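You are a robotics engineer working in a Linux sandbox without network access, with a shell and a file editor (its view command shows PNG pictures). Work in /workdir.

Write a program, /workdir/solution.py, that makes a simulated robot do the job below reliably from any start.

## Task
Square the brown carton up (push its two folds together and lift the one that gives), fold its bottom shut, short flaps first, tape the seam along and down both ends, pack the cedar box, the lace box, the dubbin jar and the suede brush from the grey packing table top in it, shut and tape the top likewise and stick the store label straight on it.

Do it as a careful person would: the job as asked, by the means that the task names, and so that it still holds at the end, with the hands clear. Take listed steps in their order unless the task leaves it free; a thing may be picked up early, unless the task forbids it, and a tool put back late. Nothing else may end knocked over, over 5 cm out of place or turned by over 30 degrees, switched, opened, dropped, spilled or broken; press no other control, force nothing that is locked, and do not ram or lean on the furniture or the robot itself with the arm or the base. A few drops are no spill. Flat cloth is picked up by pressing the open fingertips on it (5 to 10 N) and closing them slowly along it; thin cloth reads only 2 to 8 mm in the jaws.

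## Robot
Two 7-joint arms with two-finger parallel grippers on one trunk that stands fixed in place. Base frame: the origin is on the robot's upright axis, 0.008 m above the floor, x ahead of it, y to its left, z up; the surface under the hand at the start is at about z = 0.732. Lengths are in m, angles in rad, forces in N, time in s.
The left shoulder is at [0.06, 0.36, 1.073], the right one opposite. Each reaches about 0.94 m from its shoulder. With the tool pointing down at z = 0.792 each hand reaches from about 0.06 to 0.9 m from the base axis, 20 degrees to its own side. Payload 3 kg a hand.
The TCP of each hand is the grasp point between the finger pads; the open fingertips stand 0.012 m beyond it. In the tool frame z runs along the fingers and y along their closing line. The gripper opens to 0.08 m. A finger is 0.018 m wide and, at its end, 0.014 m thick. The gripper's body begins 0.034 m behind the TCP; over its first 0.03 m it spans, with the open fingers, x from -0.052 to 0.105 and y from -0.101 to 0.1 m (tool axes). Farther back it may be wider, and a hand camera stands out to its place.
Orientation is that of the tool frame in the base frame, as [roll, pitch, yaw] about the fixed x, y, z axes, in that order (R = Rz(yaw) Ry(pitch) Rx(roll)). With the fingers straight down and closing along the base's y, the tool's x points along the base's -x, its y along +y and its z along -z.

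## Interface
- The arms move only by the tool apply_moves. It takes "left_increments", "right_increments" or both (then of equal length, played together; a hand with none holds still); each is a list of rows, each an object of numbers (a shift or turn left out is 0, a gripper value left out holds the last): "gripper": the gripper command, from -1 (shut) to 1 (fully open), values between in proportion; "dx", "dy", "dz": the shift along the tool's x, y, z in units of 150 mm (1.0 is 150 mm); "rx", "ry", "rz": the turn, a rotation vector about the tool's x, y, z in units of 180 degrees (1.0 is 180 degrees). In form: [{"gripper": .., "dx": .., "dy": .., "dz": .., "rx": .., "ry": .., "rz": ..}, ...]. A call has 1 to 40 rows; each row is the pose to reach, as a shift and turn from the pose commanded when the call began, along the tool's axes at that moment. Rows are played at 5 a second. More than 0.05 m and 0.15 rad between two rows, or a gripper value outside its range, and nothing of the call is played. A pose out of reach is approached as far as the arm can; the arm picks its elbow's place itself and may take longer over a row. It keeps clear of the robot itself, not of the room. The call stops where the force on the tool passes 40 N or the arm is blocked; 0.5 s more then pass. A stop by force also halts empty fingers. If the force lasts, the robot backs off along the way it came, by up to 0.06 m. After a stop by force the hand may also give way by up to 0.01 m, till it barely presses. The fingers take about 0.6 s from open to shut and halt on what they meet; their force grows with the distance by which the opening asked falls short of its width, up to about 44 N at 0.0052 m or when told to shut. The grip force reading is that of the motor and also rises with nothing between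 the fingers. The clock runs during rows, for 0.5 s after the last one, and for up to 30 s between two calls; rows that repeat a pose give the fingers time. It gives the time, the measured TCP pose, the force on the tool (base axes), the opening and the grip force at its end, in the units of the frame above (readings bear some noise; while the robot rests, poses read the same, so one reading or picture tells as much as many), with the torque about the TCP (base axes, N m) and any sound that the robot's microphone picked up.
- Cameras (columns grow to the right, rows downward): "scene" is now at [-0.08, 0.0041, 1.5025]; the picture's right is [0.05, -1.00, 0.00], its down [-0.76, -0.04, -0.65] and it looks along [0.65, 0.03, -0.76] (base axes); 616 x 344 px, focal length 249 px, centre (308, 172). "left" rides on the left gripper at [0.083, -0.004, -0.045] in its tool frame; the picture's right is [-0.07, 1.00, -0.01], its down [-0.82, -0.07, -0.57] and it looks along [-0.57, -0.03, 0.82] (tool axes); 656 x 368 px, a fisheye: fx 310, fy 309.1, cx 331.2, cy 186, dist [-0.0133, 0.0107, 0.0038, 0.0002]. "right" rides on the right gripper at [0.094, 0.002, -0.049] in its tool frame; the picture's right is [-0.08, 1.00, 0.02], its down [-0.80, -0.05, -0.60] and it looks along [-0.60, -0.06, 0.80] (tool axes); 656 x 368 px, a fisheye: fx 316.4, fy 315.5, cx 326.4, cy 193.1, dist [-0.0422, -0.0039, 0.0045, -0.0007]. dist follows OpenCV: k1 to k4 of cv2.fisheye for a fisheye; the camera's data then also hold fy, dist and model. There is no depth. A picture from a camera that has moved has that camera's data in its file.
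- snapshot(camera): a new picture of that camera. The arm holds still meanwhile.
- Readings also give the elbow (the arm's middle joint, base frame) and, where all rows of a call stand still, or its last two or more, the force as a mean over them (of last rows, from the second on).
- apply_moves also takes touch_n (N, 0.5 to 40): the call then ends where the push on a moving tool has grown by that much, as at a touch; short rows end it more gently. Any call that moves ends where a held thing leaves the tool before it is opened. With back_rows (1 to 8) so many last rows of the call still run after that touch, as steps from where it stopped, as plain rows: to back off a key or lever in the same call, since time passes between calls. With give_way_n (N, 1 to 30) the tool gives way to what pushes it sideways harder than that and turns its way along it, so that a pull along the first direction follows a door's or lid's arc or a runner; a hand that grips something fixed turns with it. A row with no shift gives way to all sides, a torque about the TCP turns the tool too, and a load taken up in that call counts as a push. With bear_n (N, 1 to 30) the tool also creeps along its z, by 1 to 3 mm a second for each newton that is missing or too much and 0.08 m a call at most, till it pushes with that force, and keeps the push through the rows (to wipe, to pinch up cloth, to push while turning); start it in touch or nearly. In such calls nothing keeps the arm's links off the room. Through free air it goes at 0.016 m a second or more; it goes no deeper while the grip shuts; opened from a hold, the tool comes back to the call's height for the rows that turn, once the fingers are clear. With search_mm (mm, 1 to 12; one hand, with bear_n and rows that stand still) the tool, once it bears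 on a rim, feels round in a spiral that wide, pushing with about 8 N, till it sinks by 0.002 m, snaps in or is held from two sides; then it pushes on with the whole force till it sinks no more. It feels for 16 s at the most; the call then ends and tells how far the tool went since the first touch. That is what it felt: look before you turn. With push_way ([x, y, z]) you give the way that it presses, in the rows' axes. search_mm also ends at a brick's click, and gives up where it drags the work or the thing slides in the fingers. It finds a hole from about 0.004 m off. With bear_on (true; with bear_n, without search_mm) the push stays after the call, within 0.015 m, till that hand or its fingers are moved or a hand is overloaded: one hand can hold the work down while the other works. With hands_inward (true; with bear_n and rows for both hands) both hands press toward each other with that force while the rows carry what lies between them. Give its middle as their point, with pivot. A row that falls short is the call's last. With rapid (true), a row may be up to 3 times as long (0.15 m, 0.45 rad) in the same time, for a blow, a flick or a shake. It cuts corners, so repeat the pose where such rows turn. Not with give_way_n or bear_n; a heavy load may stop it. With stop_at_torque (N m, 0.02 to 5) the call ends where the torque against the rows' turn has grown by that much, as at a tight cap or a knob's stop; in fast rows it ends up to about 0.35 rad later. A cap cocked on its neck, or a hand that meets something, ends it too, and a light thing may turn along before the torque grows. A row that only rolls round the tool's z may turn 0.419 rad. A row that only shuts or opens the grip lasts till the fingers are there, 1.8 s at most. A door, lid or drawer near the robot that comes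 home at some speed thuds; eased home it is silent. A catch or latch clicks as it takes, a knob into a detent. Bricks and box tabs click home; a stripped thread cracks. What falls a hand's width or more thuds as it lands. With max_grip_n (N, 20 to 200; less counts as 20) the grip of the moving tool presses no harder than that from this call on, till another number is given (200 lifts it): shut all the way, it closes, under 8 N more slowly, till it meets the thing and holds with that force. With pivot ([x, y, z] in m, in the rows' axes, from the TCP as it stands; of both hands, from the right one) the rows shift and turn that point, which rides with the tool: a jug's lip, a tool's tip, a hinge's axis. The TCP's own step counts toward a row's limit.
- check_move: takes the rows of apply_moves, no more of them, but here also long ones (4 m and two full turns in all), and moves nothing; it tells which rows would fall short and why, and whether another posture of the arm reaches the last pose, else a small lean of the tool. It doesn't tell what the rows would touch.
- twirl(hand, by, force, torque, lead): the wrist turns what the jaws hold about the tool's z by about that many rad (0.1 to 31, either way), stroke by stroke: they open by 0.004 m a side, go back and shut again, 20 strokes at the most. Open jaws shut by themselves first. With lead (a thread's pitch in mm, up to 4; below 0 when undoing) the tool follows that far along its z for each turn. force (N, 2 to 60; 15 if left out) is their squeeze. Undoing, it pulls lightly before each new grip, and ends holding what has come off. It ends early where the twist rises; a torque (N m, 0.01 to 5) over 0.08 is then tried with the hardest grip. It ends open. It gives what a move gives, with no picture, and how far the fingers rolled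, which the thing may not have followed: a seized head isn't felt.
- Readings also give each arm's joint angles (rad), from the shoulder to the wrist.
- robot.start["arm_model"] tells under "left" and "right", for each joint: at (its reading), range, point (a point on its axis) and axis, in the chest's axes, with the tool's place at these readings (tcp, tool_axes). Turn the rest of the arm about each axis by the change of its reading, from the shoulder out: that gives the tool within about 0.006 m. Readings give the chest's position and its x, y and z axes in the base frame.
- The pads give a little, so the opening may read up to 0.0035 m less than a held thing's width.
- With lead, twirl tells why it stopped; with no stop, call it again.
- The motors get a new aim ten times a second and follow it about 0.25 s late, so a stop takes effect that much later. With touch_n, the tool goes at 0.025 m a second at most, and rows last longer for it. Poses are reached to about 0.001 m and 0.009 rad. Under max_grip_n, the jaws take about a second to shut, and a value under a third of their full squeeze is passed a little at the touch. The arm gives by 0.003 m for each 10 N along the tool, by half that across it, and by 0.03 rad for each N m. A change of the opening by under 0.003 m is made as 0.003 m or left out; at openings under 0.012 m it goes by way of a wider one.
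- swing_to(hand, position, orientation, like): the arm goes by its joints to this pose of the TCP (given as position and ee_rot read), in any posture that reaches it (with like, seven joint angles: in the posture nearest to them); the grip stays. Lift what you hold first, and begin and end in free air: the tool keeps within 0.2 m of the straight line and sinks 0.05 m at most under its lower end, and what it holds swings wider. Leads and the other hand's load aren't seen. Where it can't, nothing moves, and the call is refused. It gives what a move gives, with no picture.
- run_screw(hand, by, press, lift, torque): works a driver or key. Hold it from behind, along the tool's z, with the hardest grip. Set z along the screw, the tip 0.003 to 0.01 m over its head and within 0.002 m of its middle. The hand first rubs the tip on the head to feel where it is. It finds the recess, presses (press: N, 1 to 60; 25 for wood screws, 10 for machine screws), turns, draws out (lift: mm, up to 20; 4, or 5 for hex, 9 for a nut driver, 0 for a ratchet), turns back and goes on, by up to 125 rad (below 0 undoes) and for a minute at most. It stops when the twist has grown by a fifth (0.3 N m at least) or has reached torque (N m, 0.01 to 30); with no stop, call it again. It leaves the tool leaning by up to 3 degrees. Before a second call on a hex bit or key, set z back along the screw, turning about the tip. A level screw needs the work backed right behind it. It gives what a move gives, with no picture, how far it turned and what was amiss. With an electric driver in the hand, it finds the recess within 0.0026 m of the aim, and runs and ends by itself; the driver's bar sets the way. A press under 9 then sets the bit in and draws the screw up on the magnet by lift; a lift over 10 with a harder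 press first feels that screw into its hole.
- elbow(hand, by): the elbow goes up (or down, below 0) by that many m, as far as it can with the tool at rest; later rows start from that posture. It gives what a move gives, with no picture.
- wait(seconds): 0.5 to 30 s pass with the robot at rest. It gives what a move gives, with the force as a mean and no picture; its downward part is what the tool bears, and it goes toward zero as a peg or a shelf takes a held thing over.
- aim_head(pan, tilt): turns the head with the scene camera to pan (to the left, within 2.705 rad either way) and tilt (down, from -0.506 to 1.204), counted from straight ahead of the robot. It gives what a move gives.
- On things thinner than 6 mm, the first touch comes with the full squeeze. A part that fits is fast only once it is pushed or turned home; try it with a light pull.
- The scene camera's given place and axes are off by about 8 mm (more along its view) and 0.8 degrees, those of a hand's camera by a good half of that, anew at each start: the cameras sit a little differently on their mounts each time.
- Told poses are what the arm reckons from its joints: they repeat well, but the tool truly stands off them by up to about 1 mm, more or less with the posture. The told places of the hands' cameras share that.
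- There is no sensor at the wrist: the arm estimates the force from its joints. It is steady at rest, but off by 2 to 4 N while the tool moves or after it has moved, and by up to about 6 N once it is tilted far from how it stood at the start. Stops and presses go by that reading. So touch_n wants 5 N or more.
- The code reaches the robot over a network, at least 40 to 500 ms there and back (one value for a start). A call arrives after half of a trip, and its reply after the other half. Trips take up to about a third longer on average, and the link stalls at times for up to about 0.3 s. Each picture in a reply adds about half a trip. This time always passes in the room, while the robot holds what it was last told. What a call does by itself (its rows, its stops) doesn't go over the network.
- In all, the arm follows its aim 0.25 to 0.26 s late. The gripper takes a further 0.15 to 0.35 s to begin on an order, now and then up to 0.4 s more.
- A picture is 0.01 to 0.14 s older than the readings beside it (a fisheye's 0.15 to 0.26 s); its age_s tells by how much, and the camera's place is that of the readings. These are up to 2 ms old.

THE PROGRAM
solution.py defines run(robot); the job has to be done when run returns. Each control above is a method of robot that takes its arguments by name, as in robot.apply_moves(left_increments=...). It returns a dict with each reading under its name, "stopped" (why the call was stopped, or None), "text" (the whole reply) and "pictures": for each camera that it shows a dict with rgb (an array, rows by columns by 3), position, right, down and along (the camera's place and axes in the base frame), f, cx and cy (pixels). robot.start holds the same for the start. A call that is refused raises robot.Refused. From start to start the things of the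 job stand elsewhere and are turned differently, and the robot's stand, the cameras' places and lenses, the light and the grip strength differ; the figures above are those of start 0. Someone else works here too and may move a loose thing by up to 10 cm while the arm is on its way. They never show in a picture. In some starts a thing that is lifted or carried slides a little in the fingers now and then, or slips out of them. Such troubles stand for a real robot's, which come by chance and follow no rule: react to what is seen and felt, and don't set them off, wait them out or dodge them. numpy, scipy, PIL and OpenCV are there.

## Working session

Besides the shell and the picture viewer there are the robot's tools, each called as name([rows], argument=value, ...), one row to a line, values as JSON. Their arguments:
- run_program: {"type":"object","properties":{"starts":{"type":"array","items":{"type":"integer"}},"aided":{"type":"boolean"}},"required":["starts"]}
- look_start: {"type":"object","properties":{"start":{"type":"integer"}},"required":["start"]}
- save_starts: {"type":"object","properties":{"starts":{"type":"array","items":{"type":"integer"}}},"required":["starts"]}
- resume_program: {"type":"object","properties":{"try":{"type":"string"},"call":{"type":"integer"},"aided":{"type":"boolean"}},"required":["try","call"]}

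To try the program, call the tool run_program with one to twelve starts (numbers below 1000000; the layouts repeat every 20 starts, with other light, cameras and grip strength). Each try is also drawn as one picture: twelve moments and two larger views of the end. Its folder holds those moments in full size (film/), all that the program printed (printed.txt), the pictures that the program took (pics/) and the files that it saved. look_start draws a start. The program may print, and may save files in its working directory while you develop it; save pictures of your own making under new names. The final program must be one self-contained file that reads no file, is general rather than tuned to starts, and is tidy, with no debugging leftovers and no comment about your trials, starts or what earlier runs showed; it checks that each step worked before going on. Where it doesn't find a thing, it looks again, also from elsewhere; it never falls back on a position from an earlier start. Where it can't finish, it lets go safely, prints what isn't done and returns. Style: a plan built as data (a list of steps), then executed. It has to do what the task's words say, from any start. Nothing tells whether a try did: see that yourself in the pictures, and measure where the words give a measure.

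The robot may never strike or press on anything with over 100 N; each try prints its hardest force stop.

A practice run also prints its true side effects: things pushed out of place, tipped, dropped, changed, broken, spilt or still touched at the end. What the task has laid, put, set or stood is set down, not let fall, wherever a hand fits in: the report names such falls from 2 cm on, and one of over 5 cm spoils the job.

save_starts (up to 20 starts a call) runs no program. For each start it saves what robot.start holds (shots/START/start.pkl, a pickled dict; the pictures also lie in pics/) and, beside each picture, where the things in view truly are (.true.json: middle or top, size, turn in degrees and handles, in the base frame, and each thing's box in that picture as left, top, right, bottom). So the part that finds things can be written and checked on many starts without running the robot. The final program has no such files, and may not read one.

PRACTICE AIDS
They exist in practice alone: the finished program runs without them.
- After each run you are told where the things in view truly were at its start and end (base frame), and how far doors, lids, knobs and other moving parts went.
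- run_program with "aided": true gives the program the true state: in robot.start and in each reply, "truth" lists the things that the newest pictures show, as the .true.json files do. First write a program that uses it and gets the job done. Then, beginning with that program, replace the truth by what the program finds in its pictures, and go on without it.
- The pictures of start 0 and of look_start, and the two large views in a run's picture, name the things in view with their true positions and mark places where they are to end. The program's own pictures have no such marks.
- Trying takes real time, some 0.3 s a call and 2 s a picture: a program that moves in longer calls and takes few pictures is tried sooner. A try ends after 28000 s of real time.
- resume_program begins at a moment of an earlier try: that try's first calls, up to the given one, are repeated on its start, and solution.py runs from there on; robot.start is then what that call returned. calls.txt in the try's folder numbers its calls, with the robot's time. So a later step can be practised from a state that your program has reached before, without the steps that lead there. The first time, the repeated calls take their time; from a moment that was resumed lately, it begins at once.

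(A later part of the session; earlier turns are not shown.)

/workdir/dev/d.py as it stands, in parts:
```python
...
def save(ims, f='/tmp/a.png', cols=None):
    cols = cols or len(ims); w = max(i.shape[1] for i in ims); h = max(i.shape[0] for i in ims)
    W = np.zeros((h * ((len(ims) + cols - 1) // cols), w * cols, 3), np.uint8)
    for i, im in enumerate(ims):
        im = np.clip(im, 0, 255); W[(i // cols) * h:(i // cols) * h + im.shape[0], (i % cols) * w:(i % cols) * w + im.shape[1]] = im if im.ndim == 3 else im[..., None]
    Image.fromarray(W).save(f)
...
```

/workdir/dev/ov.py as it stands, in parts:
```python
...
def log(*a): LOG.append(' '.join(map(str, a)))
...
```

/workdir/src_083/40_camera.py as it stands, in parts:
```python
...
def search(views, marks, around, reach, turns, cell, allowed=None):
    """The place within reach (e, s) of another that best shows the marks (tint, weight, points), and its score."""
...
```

View /tmp/a.png

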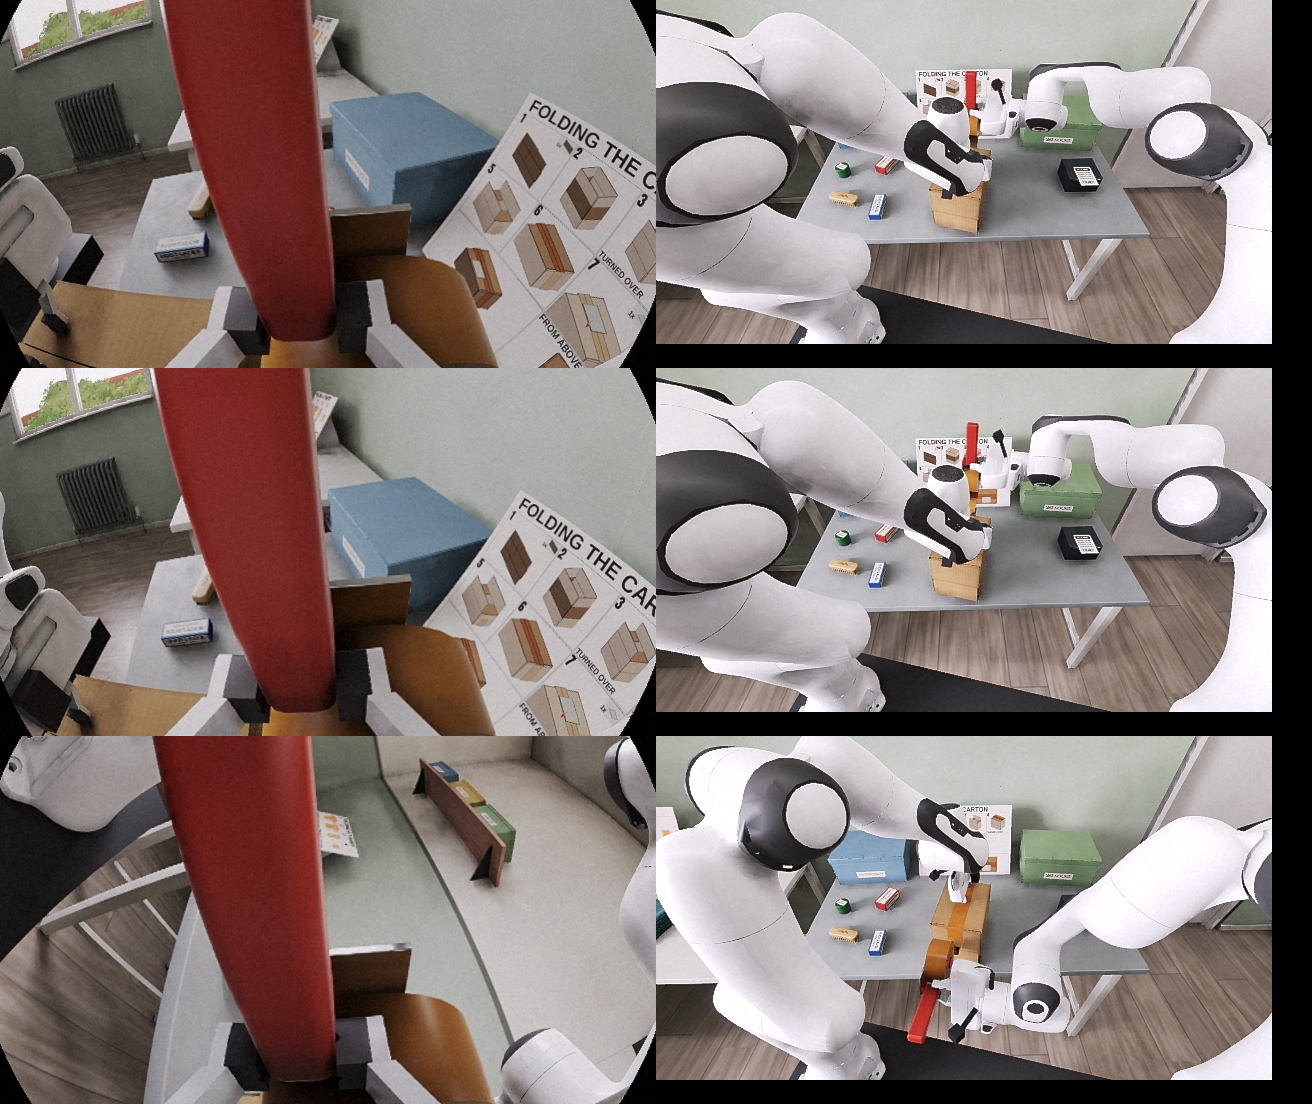

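```bash
cd /workdir && cat > /tmp/q2.py <<'E'
import re,sys,glob,numpy as np
for d in sorted(glob.glob('runs/08[34]_*')):
    L=open(d+'/log.txt').read().split('\n'); out=[]; n=0
    for i,l in enumerate(L):
        if l.startswith('ROLL'):
            m=re.search(r'r\* \[[^\]]*\] F\[([^\]]*)\] w([\d.]+)',L[i-1]); v=re.findall(r'\[([^\]]*)\]',l)
            if not m: continue
            F=list(map(int,m.group(1).split())); p=list(map(float,v[0].split())); g=list(map(float,v[1].split())); pitch=l.split()[1]
            if pitch=='88' and p[2]<-40:
                if p[0]>135: out.append('\n   '); n+=1
                out.append(f'{F[0]}/{g[0]:.1f}')
            if pitch=='35' and p[2]<0: out.append(f'n{F[0]}/{g[0]:.1f}@{p[0]:.0f}')
    print(d[5:],' '.join(out)[:420])
E
python3 /tmp/q2.py; grep -A3 -E 'ROLL 88 \[1(09|10)\.[0-9]* +[-0-9.]+ +1[3-6]' runs/084_start112/log.txt | cut -c1-150 | head -12
```

```text
083_start107 
    0/0.2 6/9.0 4/6.0 n0/0.0@-131 n-8/-5.8@-121 n-7/-6.0@-120 
    0/-0.1 6/7.8 4/6.3 n0/0.6@-132 n-9/-6.3@-123 n-7/-6.1@-122
083_start111 
    2/-0.0 6/4.9 5/5.1 5/5.7 n3/-1.1@-139 n-2/-2.5@-124 n-2/-2.7@-120 n-1/-2.2@-114 n-1/-2.3@-109 n-2/-2.6@-105
083_start112 
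    -2/0.6 2/5.8 n-2/-0.3@-134 n-7/-4.4@-122 n-7/-4.5@-120 n-8/-4.2@-117 n-8/-4.1@-114 n-6/-3.8@-111
083_start114 
083_start117 
    -3/-1.3 3/9.0 0/6.2 n-4/-0.1@-131 n-13/-6.4@-121 n-9/-6.4@-120 
    -4/-0.5 3/9.3 3/6.0 n-5/-1.1@-132 n-12/-7.6@-122 n-9/-6.9@-121
083_start118 
084_start100 
    1/0.9 7/6.9 n3/0.6@-133 n-4/-3.8@-122 n-2/-3.0@-120 
    2/-1.3 7/6.6 n2/-1.1@-135 n-4/-4.7@-123 n0/-3.6@-121 
    2/-1.3 8/5.9 n3/-0.2@-134 n-4/-3.7@-122 n0/-2.9@-120 
    3/0.3 7/6.8 n2/-0.2@-134 n-6/-3.2@-121 n-2/-2.1@-119 
    2/1.1 8/7.4 6/5.7 n2/1.2@-131 n-3/-2.9@-119 n0/-0.5@-119 n-2/-1.1@-119 
    2/-0.8 6/6.8 4/4.9 n2/-1.2@-133 n-3/-4.2@-121 n0/-2.8@-121 n0/-3.5@-121 
    1/-0.7 9/6.6 7/4.9 n2/-0.7@-133
084_start101 
    -3/0.4 3/6.0 n-3/0.5@-134 n-8/-3.8@-122 n-6/-2.5@-120 
    -3/0.8 2/6.0 n-2/-0.1@-134 n-7/-4.4@-122 n-6/-3.4@-120 
    -2/0.8 3/7.1 n-3/-0.0@-134 n-8/-4.4@-122 n-7/-3.3@-120 
    -2/0.4 2/6.0 n-4/-0.4@-134 n-9/-4.7@-123 n-6/-4.1@-121 
    -2/-0.0 1/6.5 n-3/-0.7@-135 n-8/-4.9@-123 n-6/-3.7@-121
084_start102 
    -2/-0.2 -2/2.3 1/3.9 3/5.7 n-2/-1.7@-142 n-3/-2.3@-127 n-2/-2.3@-140 n-2/-1.8@-153 n0/-1.4@-165 n-2/-2.5@-179 n-1/-1.5@-186
084_start103 
    3/0.3 8/6.2 6/3.4 n3/-0.7@-132 n-1/-3.3@-119 n4/0.0@-119 n2/-0.8@-119 
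    4/0.3 7/6.4 n3/-1.0@-135 n-1/-2.9@-121 n4/0.2@-121 n1/-0.9@-121 
    4/-0.1 8/5.5 6/3.5 n4/-1.0@-133 n-2/-3.1@-119 n4/-0.3@-123 n4/-0.8@-127 n3/-0.9@-131 n3/-0.9@-135 n4/-0.7@-139
084_start111 
    2/0.8 6/5.6 n3/-1.9@-136 n-1/-2.3@-120 n1/-0.2@-120 n2/-0.6@-122 n2/-0.5@-123 n3/-0.5@-125 n3/-0.2@-126
084_start112 
    -2/0.2 2/6.9 n-3/-0.2@-134 n-7/-3.5@-121 n-6/-2.8@-120 
    -2/0.0 1/6.6 n-3/-0.1@-134 n-7/-3.9@-122 n-6/-3.8@-121
084_start114 
    -2/0.4 4/7.8 3/6.6 n0/-0.8@-133 n-5/-4.9@-122 n-6/-5.1@-121
084_start118 
ROLL 88 [109.071   0.697  15.036] give [-0.429  0.697  0.536] corr [0. 0. 0.] (-0.046, 0.033)
  #152 t297 L1588 l [0.529 0.053 0.934] F[-1  0 14] w34.4 r* [0.727 0.072 1.122] F[-2  1  2] w22.1  heard: rip
  #153 t300 L1592 l [0.529 0.053 0.934] F[-1  0 14] w34.4 r* [0.639 0.063 1.123] F[0 2 7] w22.1  heard: rip, rip
ROLL 88 [21.868  2.21  12.643] give [1.868 2.21  4.143] corr [0. 0. 0.] (np.float64(-0.04668872923769021), 0.033)
--
ROLL 88 [109.32   -0.9    14.758] give [-0.18  -0.9    0.258] corr [0. 0. 0.] (-0.046, 0.033)
  #367 t712 L1588 l [0.537 0.061 0.86 ] F[ 0  0 14] w34.6 r* [0.735 0.078 1.048] F[-2  1  2] w22.1  heard: rip
  #368 t715 L1592 l [0.537 0.061 0.86 ] F[ 0  0 14] w34.7 r* [0.647 0.07  1.048] F[-2  2  8] w22.1  heard: rip, rip
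ROLL 88 [21.784  2.09  12.68 ] give [1.784 2.09  4.18 ] corr [0. 0. 0.] (np.float64(-0.045811200125524115), 0.033)
```

```bash
cd /workdir && grep -n -A9 "'tape gun'" src/45_shapes.py | cut -c1-200; cat src/50_layout.py
```

```text
98:    'tape gun': Kind(
99-        [('scarlet', 1, ring(0.025, 0.056, 0.036, 0.009)), ('orange', 1, ring(0.046, 0.056, 0.036, 0.009)),
100-         ('scarlet', 1, patch(0.11, 0.008, 0.044, -0.09, -0.017, (8, 2)))],
101-        0.008, 360, 1.2,
102-        [drum(0.055, GUN_WIDTH, 0.036, 0.009), block(0.135, 0.022, 0.044, -0.087, GUN_HANDLE_Y, 0.014),
103-         block(0.085, 0.038, 0.055, 0.108, -0.041)],
104-        'scarlet', [drum(0.037, 0.056, 0.036, 0.009, 0.055), block(0.13, 0.022, 0.044, -0.088, -0.017, 0.014)]),
105-    'label': Kind(
106-        [('dark', 1, patch(0.02, 0.09, FEEDER_HEIGHT, e=-0.068)), ('dark', 1, patch(0.07, 0.088, FEEDER_HEIGHT, -0.04, 0, (5, 2))),
107-         ('grey', 1, patch(0.05, 0.045, FEEDER_HEIGHT, e=0.012)), ('green', 0.5, patch(0.004, 0.045, FEEDER_HEIGHT, -0.033, 0, (2, 6)))],
# ---------------------------------------------------------------- making room

SHOULDER = {hand: np.array([0.06, 0.36 * SIDE[hand], 1.073]) for hand in HANDS}
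ARM_FOLDED, ARM_STRETCHED = 0.22, 0.712      # from the shoulder to the wrist
CROSSWISE = -90                               # turn of the lying and of the newly stood carton from the work place


def slack(hand, points, directions):
    """How much an arm has to spare, folding or stretching, with its TCP at the points and its fingers along the directions."""
    arm = points - 0.207 * directions - SHOULDER[hand]
    axial = (arm * directions).sum(-1)
    length = np.hypot(axial, np.sqrt((arm ** 2).sum(-1) - axial ** 2) - 0.088)
    return np.min(np.minimum(length - ARM_FOLDED, ARM_STRETCHED - length))


def within_reach(hand, pose):
    """A pose in free air, shifted toward the shoulder or away from it as far as the arm needs."""
    inward = unit((SHOULDER[hand] - pose.p) * [1, 1, 0])
    shifts = sorted(np.arange(-0.3, 0.3, 0.005), key=abs)
    return max((pose.moved(shift * inward) for shift in shifts), key=lambda pose: min(slack(hand, pose.p, pose.R[:, 2]), 0.01))


def slack_at(place, poses):
    """The least slack of {hand: poses} that are given about the origin and carried out at that place."""
    return min(slack(hand, place.world([pose.p for pose in path]), np.array([pose.R[:, 2] for pose in path]) @ place.axes)
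               for hand, path in poses.items())


def ease(hand, pose, solids):
    """The least margin that a pose leaves: to the solids, to the arm's reach and to the stops of the wrist."""
    twist = np.degrees(tip_and_twist(hand, pose.R)[2])
    from_middle = abs(twist - heading(pose.p - SHOULDER[hand]) - 180 + 45 * SIDE[hand])
    from_stop = min(160 - from_middle, abs(wrap(twist - WRIST_STOP[hand])))
    return min(clearance(pose.world(hand_points(pose.width)), solids), slack(hand, pose.p, pose.R[:, 2]), from_stop / 1000)


def underside(*clouds):
    """Of many points, the lowest over each small square of the table."""
    points = np.vstack(clouds)
    points = points[np.argsort(points[:, 2])]
    return points[np.unique(np.rint(points[:, :2] / 0.015), axis=0, return_index=True)[1]]


def swept(poses):
    return [pose.world(hand_points(pose.width or 0)) for path in poses.values() for pose in path]


def on_table(table, points):
    """How far points lie inside the table's front and side edges."""
    local = table.local(points)
    return np.minimum(local[..., 0], TABLE_WIDTH / 2 - np.abs(local[..., 1]))


def lack(margin, wanted):
    return (np.maximum(wanted - np.asarray(margin), 0) / 0.01) ** 2


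def lying_place(work):
    """Where the squared carton is laid down, far enough out for the right hand to get in front of it."""
    return work.shifted(0.02, turn=CROSSWISE)


def squaring_needs():
    """The poses that squaring up takes, and the room, about the flat carton."""
    pairs = [prising(ORIGIN, 2, -0.02), prising(ORIGIN, 2, 0.012), prising(ORIGIN, 45, 0),
             *(overbending(ORIGIN, *stage) for stage in OVERBENDING[::2])]
    poses = dict(zip(HANDS, zip(*pairs)))
    return poses, underside(patch(FLAT_LENGTH, TUBE_LENGTH, 0, count=(13, 9)), *swept(poses))


@functools.lru_cache(None)
def working_needs():
    """The poses that all later steps take, and the room, about the work place."""
    rim, tube = ORIGIN.shifted(z=RIM_UPRIGHT), lying_place(ORIGIN)
    pairs = [clamping(ORIGIN, angle, below, squeeze, 0) for below, angles in ((0.025, range(0, 91, 15)), (0.088, range(90, 181, 15)))
             for angle in angles for squeeze in (0, -0.015)]
    pairs += [overbending(tube.shifted(0.035), *EASING[-1]), overbending(tube.shifted(0.015), *EASING[-1]), spreading(rim, 105)]
    pairs += [tuple(on_long_flap(rim, hand, -80) for hand in HANDS)]
    pairs += [on_top_short_flaps(rim, angle, 0.02) for angle in (0, 119)]
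    guns = [taping(ORIGIN.shifted(z=height + BOARD), *stage) for height in (RIM_ON_FLAPS, RIM_UPRIGHT)
            for stage in ((0.14, -0.055, 88), (0.14, 0.03, 88), (0.02, 0.012, 88), (-0.11, 0.012, 40), (-0.14, -0.05, 35))]
    left, right = zip(*pairs)
    poses = {'left': left, 'right': [*right, *guns, upending(tube, 0.14, 0, 0), upending(tube, 0.14, 90, 0.02)]}
    gun = wireframe(KINDS['tape gun'].solids)
    cartons = [wireframe(Carton(tube, 'lying', 66).solids), wireframe(Carton(ORIGIN, 'upright', 90, (-105, 0, -105, 0)).solids),
               *(ring(radius, 0, count=32) for radius in np.arange(0.01, 0.17, 0.03))]
    return poses, underside(*swept(poses), *(gun_in_hand(pose, GUN_SEAT, gun) for pose in guns), *cartons)


def sliding_path(start, goal, count=7):
    """The flat carton on its way; it gets clear of its neighbours before most of the turn."""
    return [start.toward(goal, min(1.5 * share, 1), share ** 1.5) for share in np.linspace(0, 1, count)]


def sliding_hold(path):
    """Where on the flat carton (e, s, turn) the fingertips can best follow it along that path."""
    middle = path[0].toward(path[-1], 0.5)
    turn = heading(middle.origin) / 2 - middle.yaw

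    def merit(hold):
        tips = np.abs([pose.p[:2] for pose in sliding(ORIGIN, hold, 0)])
        on_sheet = np.min([FLAT_LENGTH / 2 - 0.022, TUBE_LENGTH / 2 - 0.022] - tips)
        reach = min(slack(hand, pose.p, -Z) for place in path for hand, pose in zip(HANDS, sliding(place, hold, 0.05)))
        return 10 * min(on_sheet, 0) + min(reach, 0.03) - 0.05 * np.hypot(*hold[:2])

    return max(itertools.product(np.arange(-0.1, 0.11, 0.02), np.arange(-0.1, 0.11, 0.02), [turn]), key=merit)


def solids_of(things, names):
    return [solid for name in names for solid in things[name].put(KINDS[name].solids)]


def in_the_way(things, name, room):
    return clearance(room, solids_of(things, [name])) < 0.015


def cheapest(places, first_costs, further_cost):
    """The place of the least whole cost; the further cost is worked out only where it can matter."""
    best, least = None, np.inf
    for k in np.argsort(first_costs)[:600]:
        if first_costs[k] >= least:
            break
        cost = first_costs[k] + further_cost(places[k])
        if cost < least:
            best, least = places[k], cost
    return best


def choose_work_place(things):
    table, (poses, room) = things['table'], working_needs()
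    fixtures = solids_of(things, FIXTURES)
    places = [Place((x, y, table.origin[2]), yaw)
              for x in np.arange(0.49, 0.63, 0.01) for y in np.arange(0.02, 0.34, 0.01) for yaw in (0, 3, 6)]
    costs = [lack(slack_at(place, poses), 0.025) + lack(on_table(table, place.world(patch(LONG, SHORT, 0))).min(), 0.02)
             + 8 * np.linalg.norm(place.origin[:2] - (0.55, 0.08)) + 0.03 * abs(place.yaw - 3) for place in places]
    return cheapest(places, costs, lambda place: lack(clearance(place.world(room), fixtures), 0.03)
                    + 0.3 * sum(in_the_way(things, name, place.world(room)) for name in GOODS))


def choose_squaring_place(things, flat, work):
    table, (poses, room) = things['table'], squaring_needs()
    fixtures, sheet = solids_of(things, FIXTURES), border(FLAT_LENGTH, TUBE_LENGTH, 0.01, (14, 8))
    gap = min(clearance(flat.world(sheet), fixtures), 0.01)
    staying = [name for name in GOODS if not in_the_way(things, name, work.world(working_needs()[1]))]
    places = [flat] + [Place(work(e, s), yaw) for e in np.arange(-0.1, 0.11, 0.02) for s in np.arange(-0.1, 0.15, 0.01)
                       for yaw in range(-120, -59, 10)]
    costs = [lack(slack_at(place, poses), 0.03) + lack(on_table(table, place.world(patch(0.4, WALL, 0))).min(), 0.025)
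             + 3 * place.distance(work) + (wrap(place.yaw + 85) / 40) ** 4 + 0.4 * (place is not flat)
             + place.distance(flat) + abs(wrap(place.yaw - flat.yaw)) / 200 for place in places]

    def further_cost(place):
        way = np.vstack([step.world(sheet) for step in sliding_path(flat, place)])
        return (lack(clearance(place.world(room), fixtures), 0.022) + lack(clearance(way, fixtures), gap)
                + 0.3 * sum(in_the_way(things, name, np.vstack([way, place.world(room)])) for name in staying))

    return cheapest(places, costs, further_cost)


def room_needed(flat, squaring, work):
    sheet = patch(FLAT_LENGTH, TUBE_LENGTH, 0, count=(13, 9))
    return underside(work.world(working_needs()[1]), squaring.world(squaring_needs()[1]),
                     *(step.world(sheet) for step in sliding_path(flat, squaring)))


def grip_turns(name):
    return range(0, 360, 30 if name == 'dubbin jar' else 180)


def easiest_grip(name, place, solids):
    """The turn of the hand that takes a thing best for packing, and the margin that it leaves."""
    margins = {turn: ease('left', gripping(name, place, turn), solids) for turn in grip_turns(name)}
    turn = max(margins, key=lambda turn: min(margins[turn], 0.02) - abs(wrap(place.yaw + turn - 90)) / 1e5)
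    return turn, margins[turn]


def round_open_carton(things, name, work):
    """What stands on the table when a thing's turn to be packed has come."""
    order = list(GOODS)
    return solids_of(things, [*FIXTURES, *order[order.index(name) + 1:]]) + work.put([block(LONG + 0.03, SHORT + 0.15, RIM_UPRIGHT + FLAP)])


def can_stay(things, name, room, work):
    return not in_the_way(things, name, room) and easiest_grip(name, things[name], round_open_carton(things, name, work))[1] > 0.007


def possible_grips(name, place, solids, margin):
    """The turns and leans with which the hand can take a thing, leaving that margin."""
    return [(turn, lean) for lean in (8, 0, 20, -15, 32, -30) for turn in grip_turns(name)
            if ease('left', gripping(name, place, turn, lean), solids) > margin]


def choose_parking(things, name, solids, room, work, margin):
    """The nearest spot out of the way from which a thing can be packed, with the turn and lean of a grip to get it there."""
    table, place, shape = things['table'], things[name], wireframe(KINDS[name].solids)
    later, grips = round_open_carton(things, name, work), possible_grips(name, place, solids, margin)[:8]
    spots = [table.shifted(e, s, turn=turn) for e in np.arange(0.05, 0.5, 0.02) for s in np.arange(-0.1, 0.56, 0.02)
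             for turn in range(0, 360, 30)]
    low = cKDTree(room[room[:, 2] < table.origin[2] + GOODS[name].size[2] + 0.007, :2])
    for spot in sorted(spots, key=lambda spot: spot.distance(place) + abs(wrap(spot.yaw - place.yaw)) / 2000) if grips else ():
        points = spot.world(shape)
        if (on_table(table, points).min() > 0.015 + margin and low.query(points[:, :2])[0].min() > 0.025
                and clearance(points, solids) > 0.012 + 2 * margin and easiest_grip(name, spot, later)[1] > 0.016):
            for grip in grips:
                if ease('left', gripping(name, spot, *grip), solids) > margin:
                    return spot, grip
    return None


def choose_drag(name, place, solids):
    """The nearest spot with room for a grip to which a thing can be dragged, and the turn of the hand that drags it."""
    shape = wireframe(KINDS[name].solids)
    gap = min(clearance(place.world(shape), solids), 0.008)
    turn = max(range(0, 360, 10), key=lambda turn: ease('left', dragging(name, place, turn), solids))
    for length, way in itertools.product(np.arange(0.02, 0.15, 0.01), range(0, 360, 15)):
        path = [place.shifted(far * cos(way), far * sin(way)) for far in np.linspace(length, 0, 5)]
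        if (all(clearance(spot.world(shape), solids) >= gap for spot in path) and possible_grips(name, path[0], solids, 0.015)
                and all(ease('left', dragging(name, spot, turn), solids) > 0 for spot in path)):
            return path[0], turn
    return None
```

```bash
cd /workdir; ls runs/085_start103/film; python3 -c "
from PIL import Image
im=Image.open('runs/085_start103/film.png'); print(im.size); im.resize((im.width*2//3,im.height*2//3)).save('/tmp/a.png')"
```

```text
00_0s.png
01_25s.png
02_53s.png
03_70s.png
04_97s.png
05_119s.png
06_157s.png
07_187s.png
08_239s.png
09_281s.png
10_347s.png
11_371s.png
(1280, 1000)
```

View /tmp/a.png

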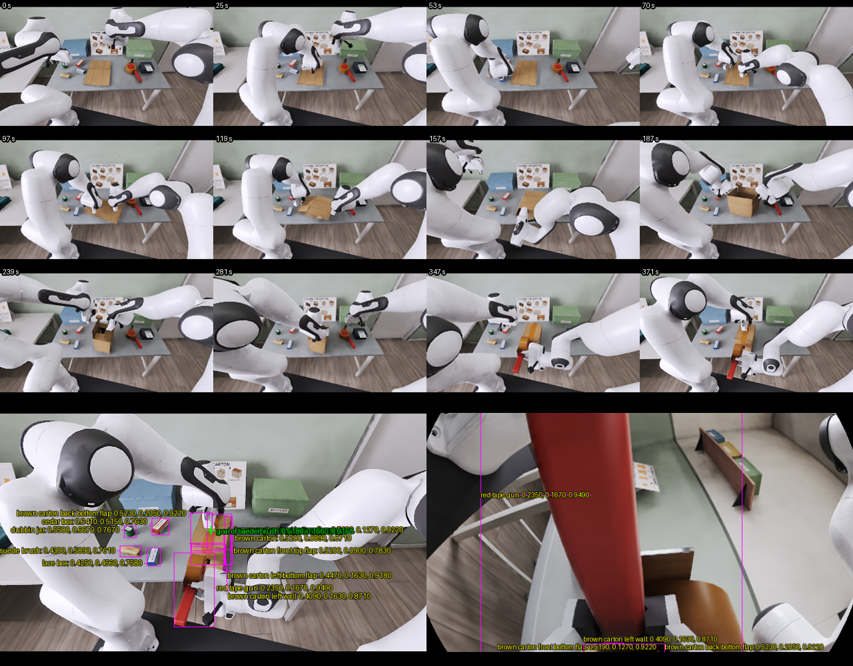

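```bash
cd /workdir && cat dev/em.py | cut -c1-220; cat dev/m2.py | cut -c1-260; cat dev/ed.py
```

```text
"""kinematic emulator: runs the real steps against a fake robot with ideal perception"""
import glob, pickle, sys, traceback, copy, math, os
SRC = ''.join(l for f in sorted(glob.glob('/workdir/src/*.py')) for l in open(f) if '# DEV' not in l); LINES = SRC.split('\n')
exec(compile(SRC.replace('abs(missing) < 0.0012', 'True'), 'src', 'exec'))
np.set_printoptions(precision=3, suppress=True, linewidth=220)
S0 = pickle.load(open('/workdir/shots/0/start.pkl', 'rb')); W20 = pickle.load(open('/workdir/data/world20.pkl', 'rb'))
STEPNAMES = re.findall(r'^def (\w+)', open('/workdir/src/60_steps.py').read(), re.M)
def cross(a, b): return a[:, [1, 2, 0]] * b[:, [2, 0, 1]] - a[:, [2, 0, 1]] * b[:, [1, 2, 0]]
I3, I6 = np.eye(3), np.eye(6)
class Arm:
    def __init__(s, h):
        m = S0['arm_model'][h]; s.h = h; s.q0 = np.array(m['at']); s.lim = np.array(m['range']); c = np.array(S0['chest position'])
        s.pt = np.array(m['point']) + c; s.ax = unit(m['axis']); s.tcp = np.array(m['tcp']) + c; s.R0 = np.array(m['tool_axes']).T
        s.K = np.array([[[0, -a[2], a[1]], [a[2], 0, -a[0]], [-a[1], a[0], 0]] for a in s.ax]); s.K2 = s.K @ s.K; s.d = np.diff(np.vstack([s.pt, s.tcp]), axis=0)
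    def fk(s, q):
        d = (q - s.q0)[:, None, None]; M = I3 + np.sin(d) * s.K + (1 - np.cos(d)) * s.K2
        for i in range(1, 7): M[i] = M[i - 1] @ M[i]
        P = np.vstack([s.pt[0], s.pt[0] + np.cumsum((M @ s.d[..., None])[..., 0], 0)])
        return P[7], M[6] @ s.R0, P[:7], (M @ s.ax[..., None])[..., 0]
    def ik(s, p, R, q, it=4, like=None):
        for k in range(it + 1):
            pp, RR, P, A = s.fk(q); D = R @ RR.T
            e = np.array([*(p - pp), 0.1 * (D[2, 1] - D[1, 2]), 0.1 * (D[0, 2] - D[2, 0]), 0.1 * (D[1, 0] - D[0, 1])]); err = math.sqrt(e @ e)
            if k == it or (err < 3e-4 and like is None): break
            J = np.vstack([cross(A, pp - P).T, 0.2 * A.T]); w = np.ones(7)
            for _ in range(3):
                Jw = J * w; G = Jw.T @ np.linalg.inv(Jw @ J.T + 2e-5 * I6); dq = G @ e
                if like is not None and k < it - 3: g = 0.5 * (like - q); dq = dq + g - G @ (J @ g)
                hit = ((q + dq < s.lim[:, 0]) & (dq < 0) | (q + dq > s.lim[:, 1]) & (dq > 0)) & (w == 1)
                if not hit.any(): break
                w[hit] = 1e-3
            q = np.clip(q + dq * min(1, 0.3 / (np.abs(dq).max() + 1e-9)), s.lim[:, 0], s.lim[:, 1])
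        return q, err, P
ARM = {h: Arm(h) for h in HANDS}
class Fake:
    class Refused(Exception): pass
    def __init__(s):
        s.q = {h: ARM[h].q0.copy() for h in HANDS}; s.aim = {h: ARM[h].fk(s.q[h])[:2] for h in HANDS}; s.w = dict.fromkeys(HANDS, 0.08); s.rows = []; s.P = {h: ARM[h].fk(s.q[h])[2] for h in HANDS}; s.step = 0
    @property
    def start(s):
        o = dict(stopped=None, text='', arm_model=S0['arm_model'])
        for h in HANDS: o.update({h + '_position': s.aim[h][0], h + '_ee_rot': Rotation.from_matrix(s.aim[h][1]).as_euler('xyz'), h + '_gripper_width': s.w[h], h + '_ft_force': np.zeros(3), h + '_joint angles': s.q[h], h
        return o
    def line(s):
        f = sys._getframe()
        while f and not (f.f_code.co_name in STEPNAMES or f.f_code.co_name == 'exp'): f = f.f_back
        return f.f_lineno if f else 0
    def note(s, line, err, kind='row'): s.rows.append(dict(step=s.step, line=line, kind=kind, q=dict(s.q), aim=dict(s.aim), P=dict(s.P), w=dict(s.w), err=err))
    def apply_moves(s, **kw):
        hands = [h for h in HANDS if h + '_increments' in kw]; start = dict(s.aim); line = s.line()
        for rows in zip(*[kw[h + '_increments'] for h in hands]):
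            err = dict.fromkeys(HANDS, 0)
            for h, r in zip(hands, rows):
                p0, R0 = start[h]; p = p0 + R0 @ [r['dx'], r['dy'], r['dz']] * 0.15; R = R0 @ cv2.Rodrigues(np.pi * np.array([r['rx'], r['ry'], r['rz']]))[0]
                if abs(s.q[h][5]) < 0.35:
                    for t in (0.33, 0.67): s.q[h] = ARM[h].ik(s.aim[h][0] * (1 - t) + t * p, s.aim[h][1] * (1 - t) + t * R, s.q[h], 2)[0]
                s.q[h], err[h], s.P[h] = ARM[h].ik(p, R, s.q[h], 6); s.aim[h] = (p, R)
                if 'gripper' in r: s.w[h] = (r['gripper'] + 1) * 0.04
            s.note(line, err)
        return s.start
    def swing_to(s, hand, position, orientation, like):
        p, R = np.array(position), Rotation.from_euler('xyz', orientation).as_matrix(); like = np.array(like)
        s.q[hand], e, s.P[hand] = ARM[hand].ik(p, R, like.copy(), 25, like); s.aim[hand] = (p, R); s.note(s.line(), {**dict.fromkeys(HANDS, 0), hand: e}, 'swing'); return s.start
def _shut(self, hand, force=200):
    w = sys._getframe(1).f_locals.get('widths', (0.002, 0.004)); self.robot.w[hand] = np.mean(w); return np.mean(w)
def _see(self, *guesses, hands=HANDS):
    c = self.carton._replace(**(guesses or [{}])[0]); self.watch(c.place, hands); self.carton = c._replace(place=NOISE(c)); return self.carton
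def NOISE(c): return c.place
def _see_label(bench, spot):
    bench.arms.move('left', Pose(spot(-0.04, 0, 0.14), pointing(-Z, -spot.e), JAW_LIMIT), hold=1); return spot
Arms.shut, Arms.check_hold, Bench.look, Bench.see_carton, see_label = _shut, lambda *a: None, lambda *a: [], _see, _see_label
tape_seen = lambda *a: 1
def seen_in_carton(bench, name):
    place = bench.carton.place; bench.arms.move("left", Pose(place(0, -0.005, 0.25), pointing(-Z, place.s), JAW_LIMIT)); return True
def _find(self, name, views, near=None): self.things[name] = near or self.things[name]; return self.things[name]
Bench.find = _find
expect = lambda *a: None; FIRM_GIVE = 0
def world(k):
    T = {n: Place(v[:3], v[3]) for n, v in W20[k].items()}; b = Bench(Fake()); b.carton = Carton(T.pop('flat carton'), 'lying', FLAT_ANGLE); b.things = T; b.bites = iter([0] * 9)
    b.arms.both([lookout(h) for h in HANDS]); return b
def play(b, steps):
    f = b.arms.robot
    for i in steps:
        f.step = i; n = len(f.rows); PLAN[i].do(b, *PLAN[i].arguments)
        for h in HANDS:
            if max([r['err'][h] for r in f.rows[n:]] + [0]) > 0.01:
                aim, m = b.arms.aim[h], len(f.rows); f.q[h] = ARM[h].q0.copy(); f.aim[h] = ARM[h].fk(f.q[h])[:2]; b.arms.aim[h] = Pose(*f.aim[h]); b.arms.move(h, aim); del f.rows[m:]
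    return b
def margins(rows, h):
    Q = np.array([r['q'][h] for r in rows]); return np.degrees(np.minimum(Q - ARM[h].lim[:, 0], ARM[h].lim[:, 1] - Q))
def report(rows, thr=8):
    out = {}
    for (step, line), g in itertools.groupby(rows, lambda r: (r['step'], r['line'])):
        g = list(g)
        for h in HANDS:
            M = margins(g, h); e = max(r['err'][h] for r in g); M[:, 3] = np.minimum(M[:, 3] * 2, np.degrees([r['q'][h][3] for r in g]) - 22); m = max(M.min(), 0) - (e > 0.002)
            if m < min(thr, out.get((step, h), [99])[0]) and np.ptp(M, axis=0).max() > 0.5: out[step, h] = (m, f"s{step}L{line}{h[0]}:J{M.min(0).argmin() + 1}={M.min():.0f}" + (f'!{e * 1000:.0f}' if e > 0.002 else ''))
    return ' '.join(v[1] for v in out.values())[:200]
def worst(rows, h):
    M = margins(rows, h); M[:, 3] = np.minimum(M[:, 3] * 2, np.degrees([r['q'][h][3] for r in rows]) - 22)
    return '  X  ' if max(r['err'][h] for r in rows) > 0.002 else f'J{M.min(0).argmin() + 1}={M.min():2.0f}'
def show(rows):
    for (step, line), g in itertools.groupby(rows, lambda r: (r['step'], r['line'])):
        r = list(g)[-1]; print(step, line, *[f"{r['aim'][h][0].round(2)} {np.degrees(r['q'][h]).round().astype(int)}" for h in HANDS], LINES[line - 1].strip()[:40])
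_note = Fake.note
def note(s, line, err, kind='row'):
    _note(s, line, err, kind); b = s.__dict__.get('bench')
    if b: s.rows[-1].update(things=dict(b.things), holds={h: b.arms.holds[h] and b.arms.holds[h][0] for h in HANDS}, carton=b.carton)
Fake.note = note
_world = world
def world(k): b = _world(k); b.arms.robot.bench = b; b.arms.robot.rows.clear(); return b
GUNP = wireframe(KINDS['tape gun'].solids)
def clashes(rows, thr=0.004):
    out = {}
    for (step, line), g in itertools.groupby(rows, lambda r: (r['step'], r['line'])):
        g = list(g); T = g[0]['things']
        for h in HANDS:
            H = np.array([Pose(*r['aim'][h]).world(hand_points(round(max(x['w'][h] for x in g[-1:]), 3))) for r in g])
            if np.ptp(H, axis=0).max() < 1e-4: continue
            if g[-1]['holds'][h] == 0.015: H = np.concatenate([H, [gun_in_hand(Pose(*r['aim'][h]), GUN_SEAT, GUNP) for r in g]], 1)
            L = np.array([np.vstack([np.linspace(r['P'][h][3], r['P'][h][5], 8), r['P'][h][6]]) for r in g])
            for n in T:
                if n == 'table': continue
                S = T[n].put(KINDS[n].solids); handled = min(np.linalg.norm(r['aim'][h][0] - T[n].origin) for r in rows if r['step'] == step) < (0.05 if n in GOODS else 0.1)
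                link = min((L @ a.T + b).max(-1).min() for a, b in map(planes_of, S)) - 0.05
                c = min(9 if handled else clearance(H, S).min(), link)
                if c < min(thr, out.get((step, h, n), [9])[0]): out[step, h, n] = (c, f"s{step}L{line}{h[0]}{'*' if c == link else ''}:{n.split()[0]}={c * 1000:.0f}")
    return ' '.join(v[1] for v in out.values())[:260]
exec(open('/workdir/dev/em.py').read())
from multiprocessing import Pool
def one(k):
    b=play(world(k),range(1,20)); R=b.arms.robot.rows; w=b.work
    pickle.dump([{a:r[a] for a in ('step','line','kind','q','aim','w','P')} for r in R],open(f'/tmp/rows{k}.pkl','wb'))
    return k,w.values[[0,1,3]],'cl%.0f sl%.0f'%(1000*clearance(w.world(working_needs()[1]),solids_of(b.things,FIXTURES)),1000*slack_at(w,working_needs()[0])),report(R),'|',clashes(R)
L=set()
for r in Pool(2).imap(one,map(int,sys.argv[1:]) if sys.argv[1:] else range(20)): print(*r); L|=set(map(int,re.findall(r'L(\d+)',r[3]+r[5])))
for l in sorted(L)[:25]: print(l,LINES[l-1].strip()[:100])

import glob
def _f(f): return glob.glob(f'/workdir/src/{f}*')[0] if f[:2].isdigit() else f
def sub(f, a, b, every=False):
    f = _f(f); s = open(f).read(); assert s.count(a) == 1 or every and s.count(a), (f, a, s.count(a)); open(f, 'w').write(s.replace(a, b))
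def between(f, a, b, new):
    f = _f(f); s = open(f).read(); i = s.index(a); j = s.index(b, i + 1) if b else len(s); open(f, 'w').write(s[:i] + new + s[j:])
```

```bash
cd /workdir && grep -n -E 'GUN|FAIL' runs/084_start102/log.txt | head -5 | cut -c1-200; awk '/^STEP 8/{c++} c==1' runs/084_start102/log.txt | sed -n '13,28p' | sed -E 's/ l\*? \[[^]]*\] F\[[^]]*\] w[0-9.]+//' | cut -c1-200; echo; grep -E 'FAIL|STEP (8|17)' runs/084_start114/log.txt | cut -c1-200; awk '/^STEP 17/{c++} c==1' runs/084_start114/log.txt | sed -n '10,40p' | sed -E 's/ l\*? \[[^]]*\] F\[[^]]*\] w[0-9.]+//' | cut -c1-200
```

```text
155:GUN in hand [-0.117  0.017 -0.004] tilt 91
190:FAIL Trouble('the roller does not bear on the carton') [1930, 1633, 1601, 1580]
191:GUN in hand [-0.13   0.004 -0.002] tilt 91
198:GUN in hand [ 0.01  -0.02   0.307] tilt 176
201:GUN in hand [-0.129  0.372  0.377] tilt 176
  #165 t298 L1336 r* [ 0.36  -0.325  0.815] F[-2 -1  0] w49.9 J4:0.03 
  #166 t300 L1337 r* [ 0.36  -0.326  0.78 ] F[-1  0  2] w49.9 J4:0.09 
  #167 t302 L1338 r* [ 0.36  -0.326  0.78 ] F[-1  0  2] w22.1 J4:0.09 
  #168 t310 L1547 r* [ 0.417 -0.348  0.95 ] F[-3  0 -6] w22.1 
  #169 t311 L1632 r* [ 0.416 -0.348  1.051] F[-4  0 -4] w22.1 
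  #170 t314 L1582 r* [ 0.664 -0.025  1.153] F[-2  0 -5] w22.1 
  #171 t317 L1583 r* [0.651 0.095 1.058] F[-2  0 -5] w22.1 
ROLL 88 [139.784   0.242 -54.941] give [-0.216  0.242  0.059] corr [0. 0. 0.] (-0.046, 0.033)
GUN in hand [-0.117  0.017 -0.004] tilt 91
  #174 t319 L1585 r* [0.63  0.093 1.059] F[-2  0 -4] w22.1 
ROLL 88 [120.294  -0.293 -54.672] give [ 2.294 -0.293  0.328] corr [0. 0. 0.] (-0.046, 0.033)
  #175 t321 L1585 r* [0.625 0.092 1.058] F[ 1  0 -6] w22.1 
ROLL 88 [117.739  -0.389 -55.554] give [ 3.945 -0.389 -0.554] corr [-4.206 -0.     0.   ] (-0.046, 0.033)
  #176 t322 L1585 r* [0.623 0.092 1.058] F[ 3  1 -5] w22.1 
ROLL 88 [116.98   -0.517 -55.568] give [ 5.741 -0.517 -0.568] corr [-6.761  0.     0.   ] (-0.046, 0.033)
  #177 t325 L1586 r* [0.616 0.091 1.136] F[ 4  0 -5] w22.3  heard: rip

FAIL Trouble('the carton does not stay open') [1930, 1447, 66]
FAIL Trouble('the carton does not stay open') [1930, 1447, 66]
STEP 8 tape the bottom @207
FAIL Slipped('the right hand is empty') [1930, 1633, 1554, 348, 335, 382]
STEP 8 tape the bottom @259
FAIL Trouble('the tape gun does not stay where it is seen') [1930, 1631, 1544, 1335, 1262]
STEP 8 tape the bottom @328
FAIL Trouble('the tape gun is nowhere to be seen') [1930, 1631, 1544, 1335, 1261, 1243]
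STEP 8 tape the bottom @368
FAIL Trouble('the tape gun is nowhere to be seen') [1930, 1631, 1544, 1335, 1261, 1243]
STEP 8 tape the bottom @410
FAIL Trouble('the tape gun is nowhere to be seen') [1930, 1631, 1544, 1335, 1261, 1243]
STEP 8 tape the bottom @439
FAIL Trouble('the tape gun is nowhere to be seen') [1930, 1631, 1544, 1335, 1261, 1243]
```

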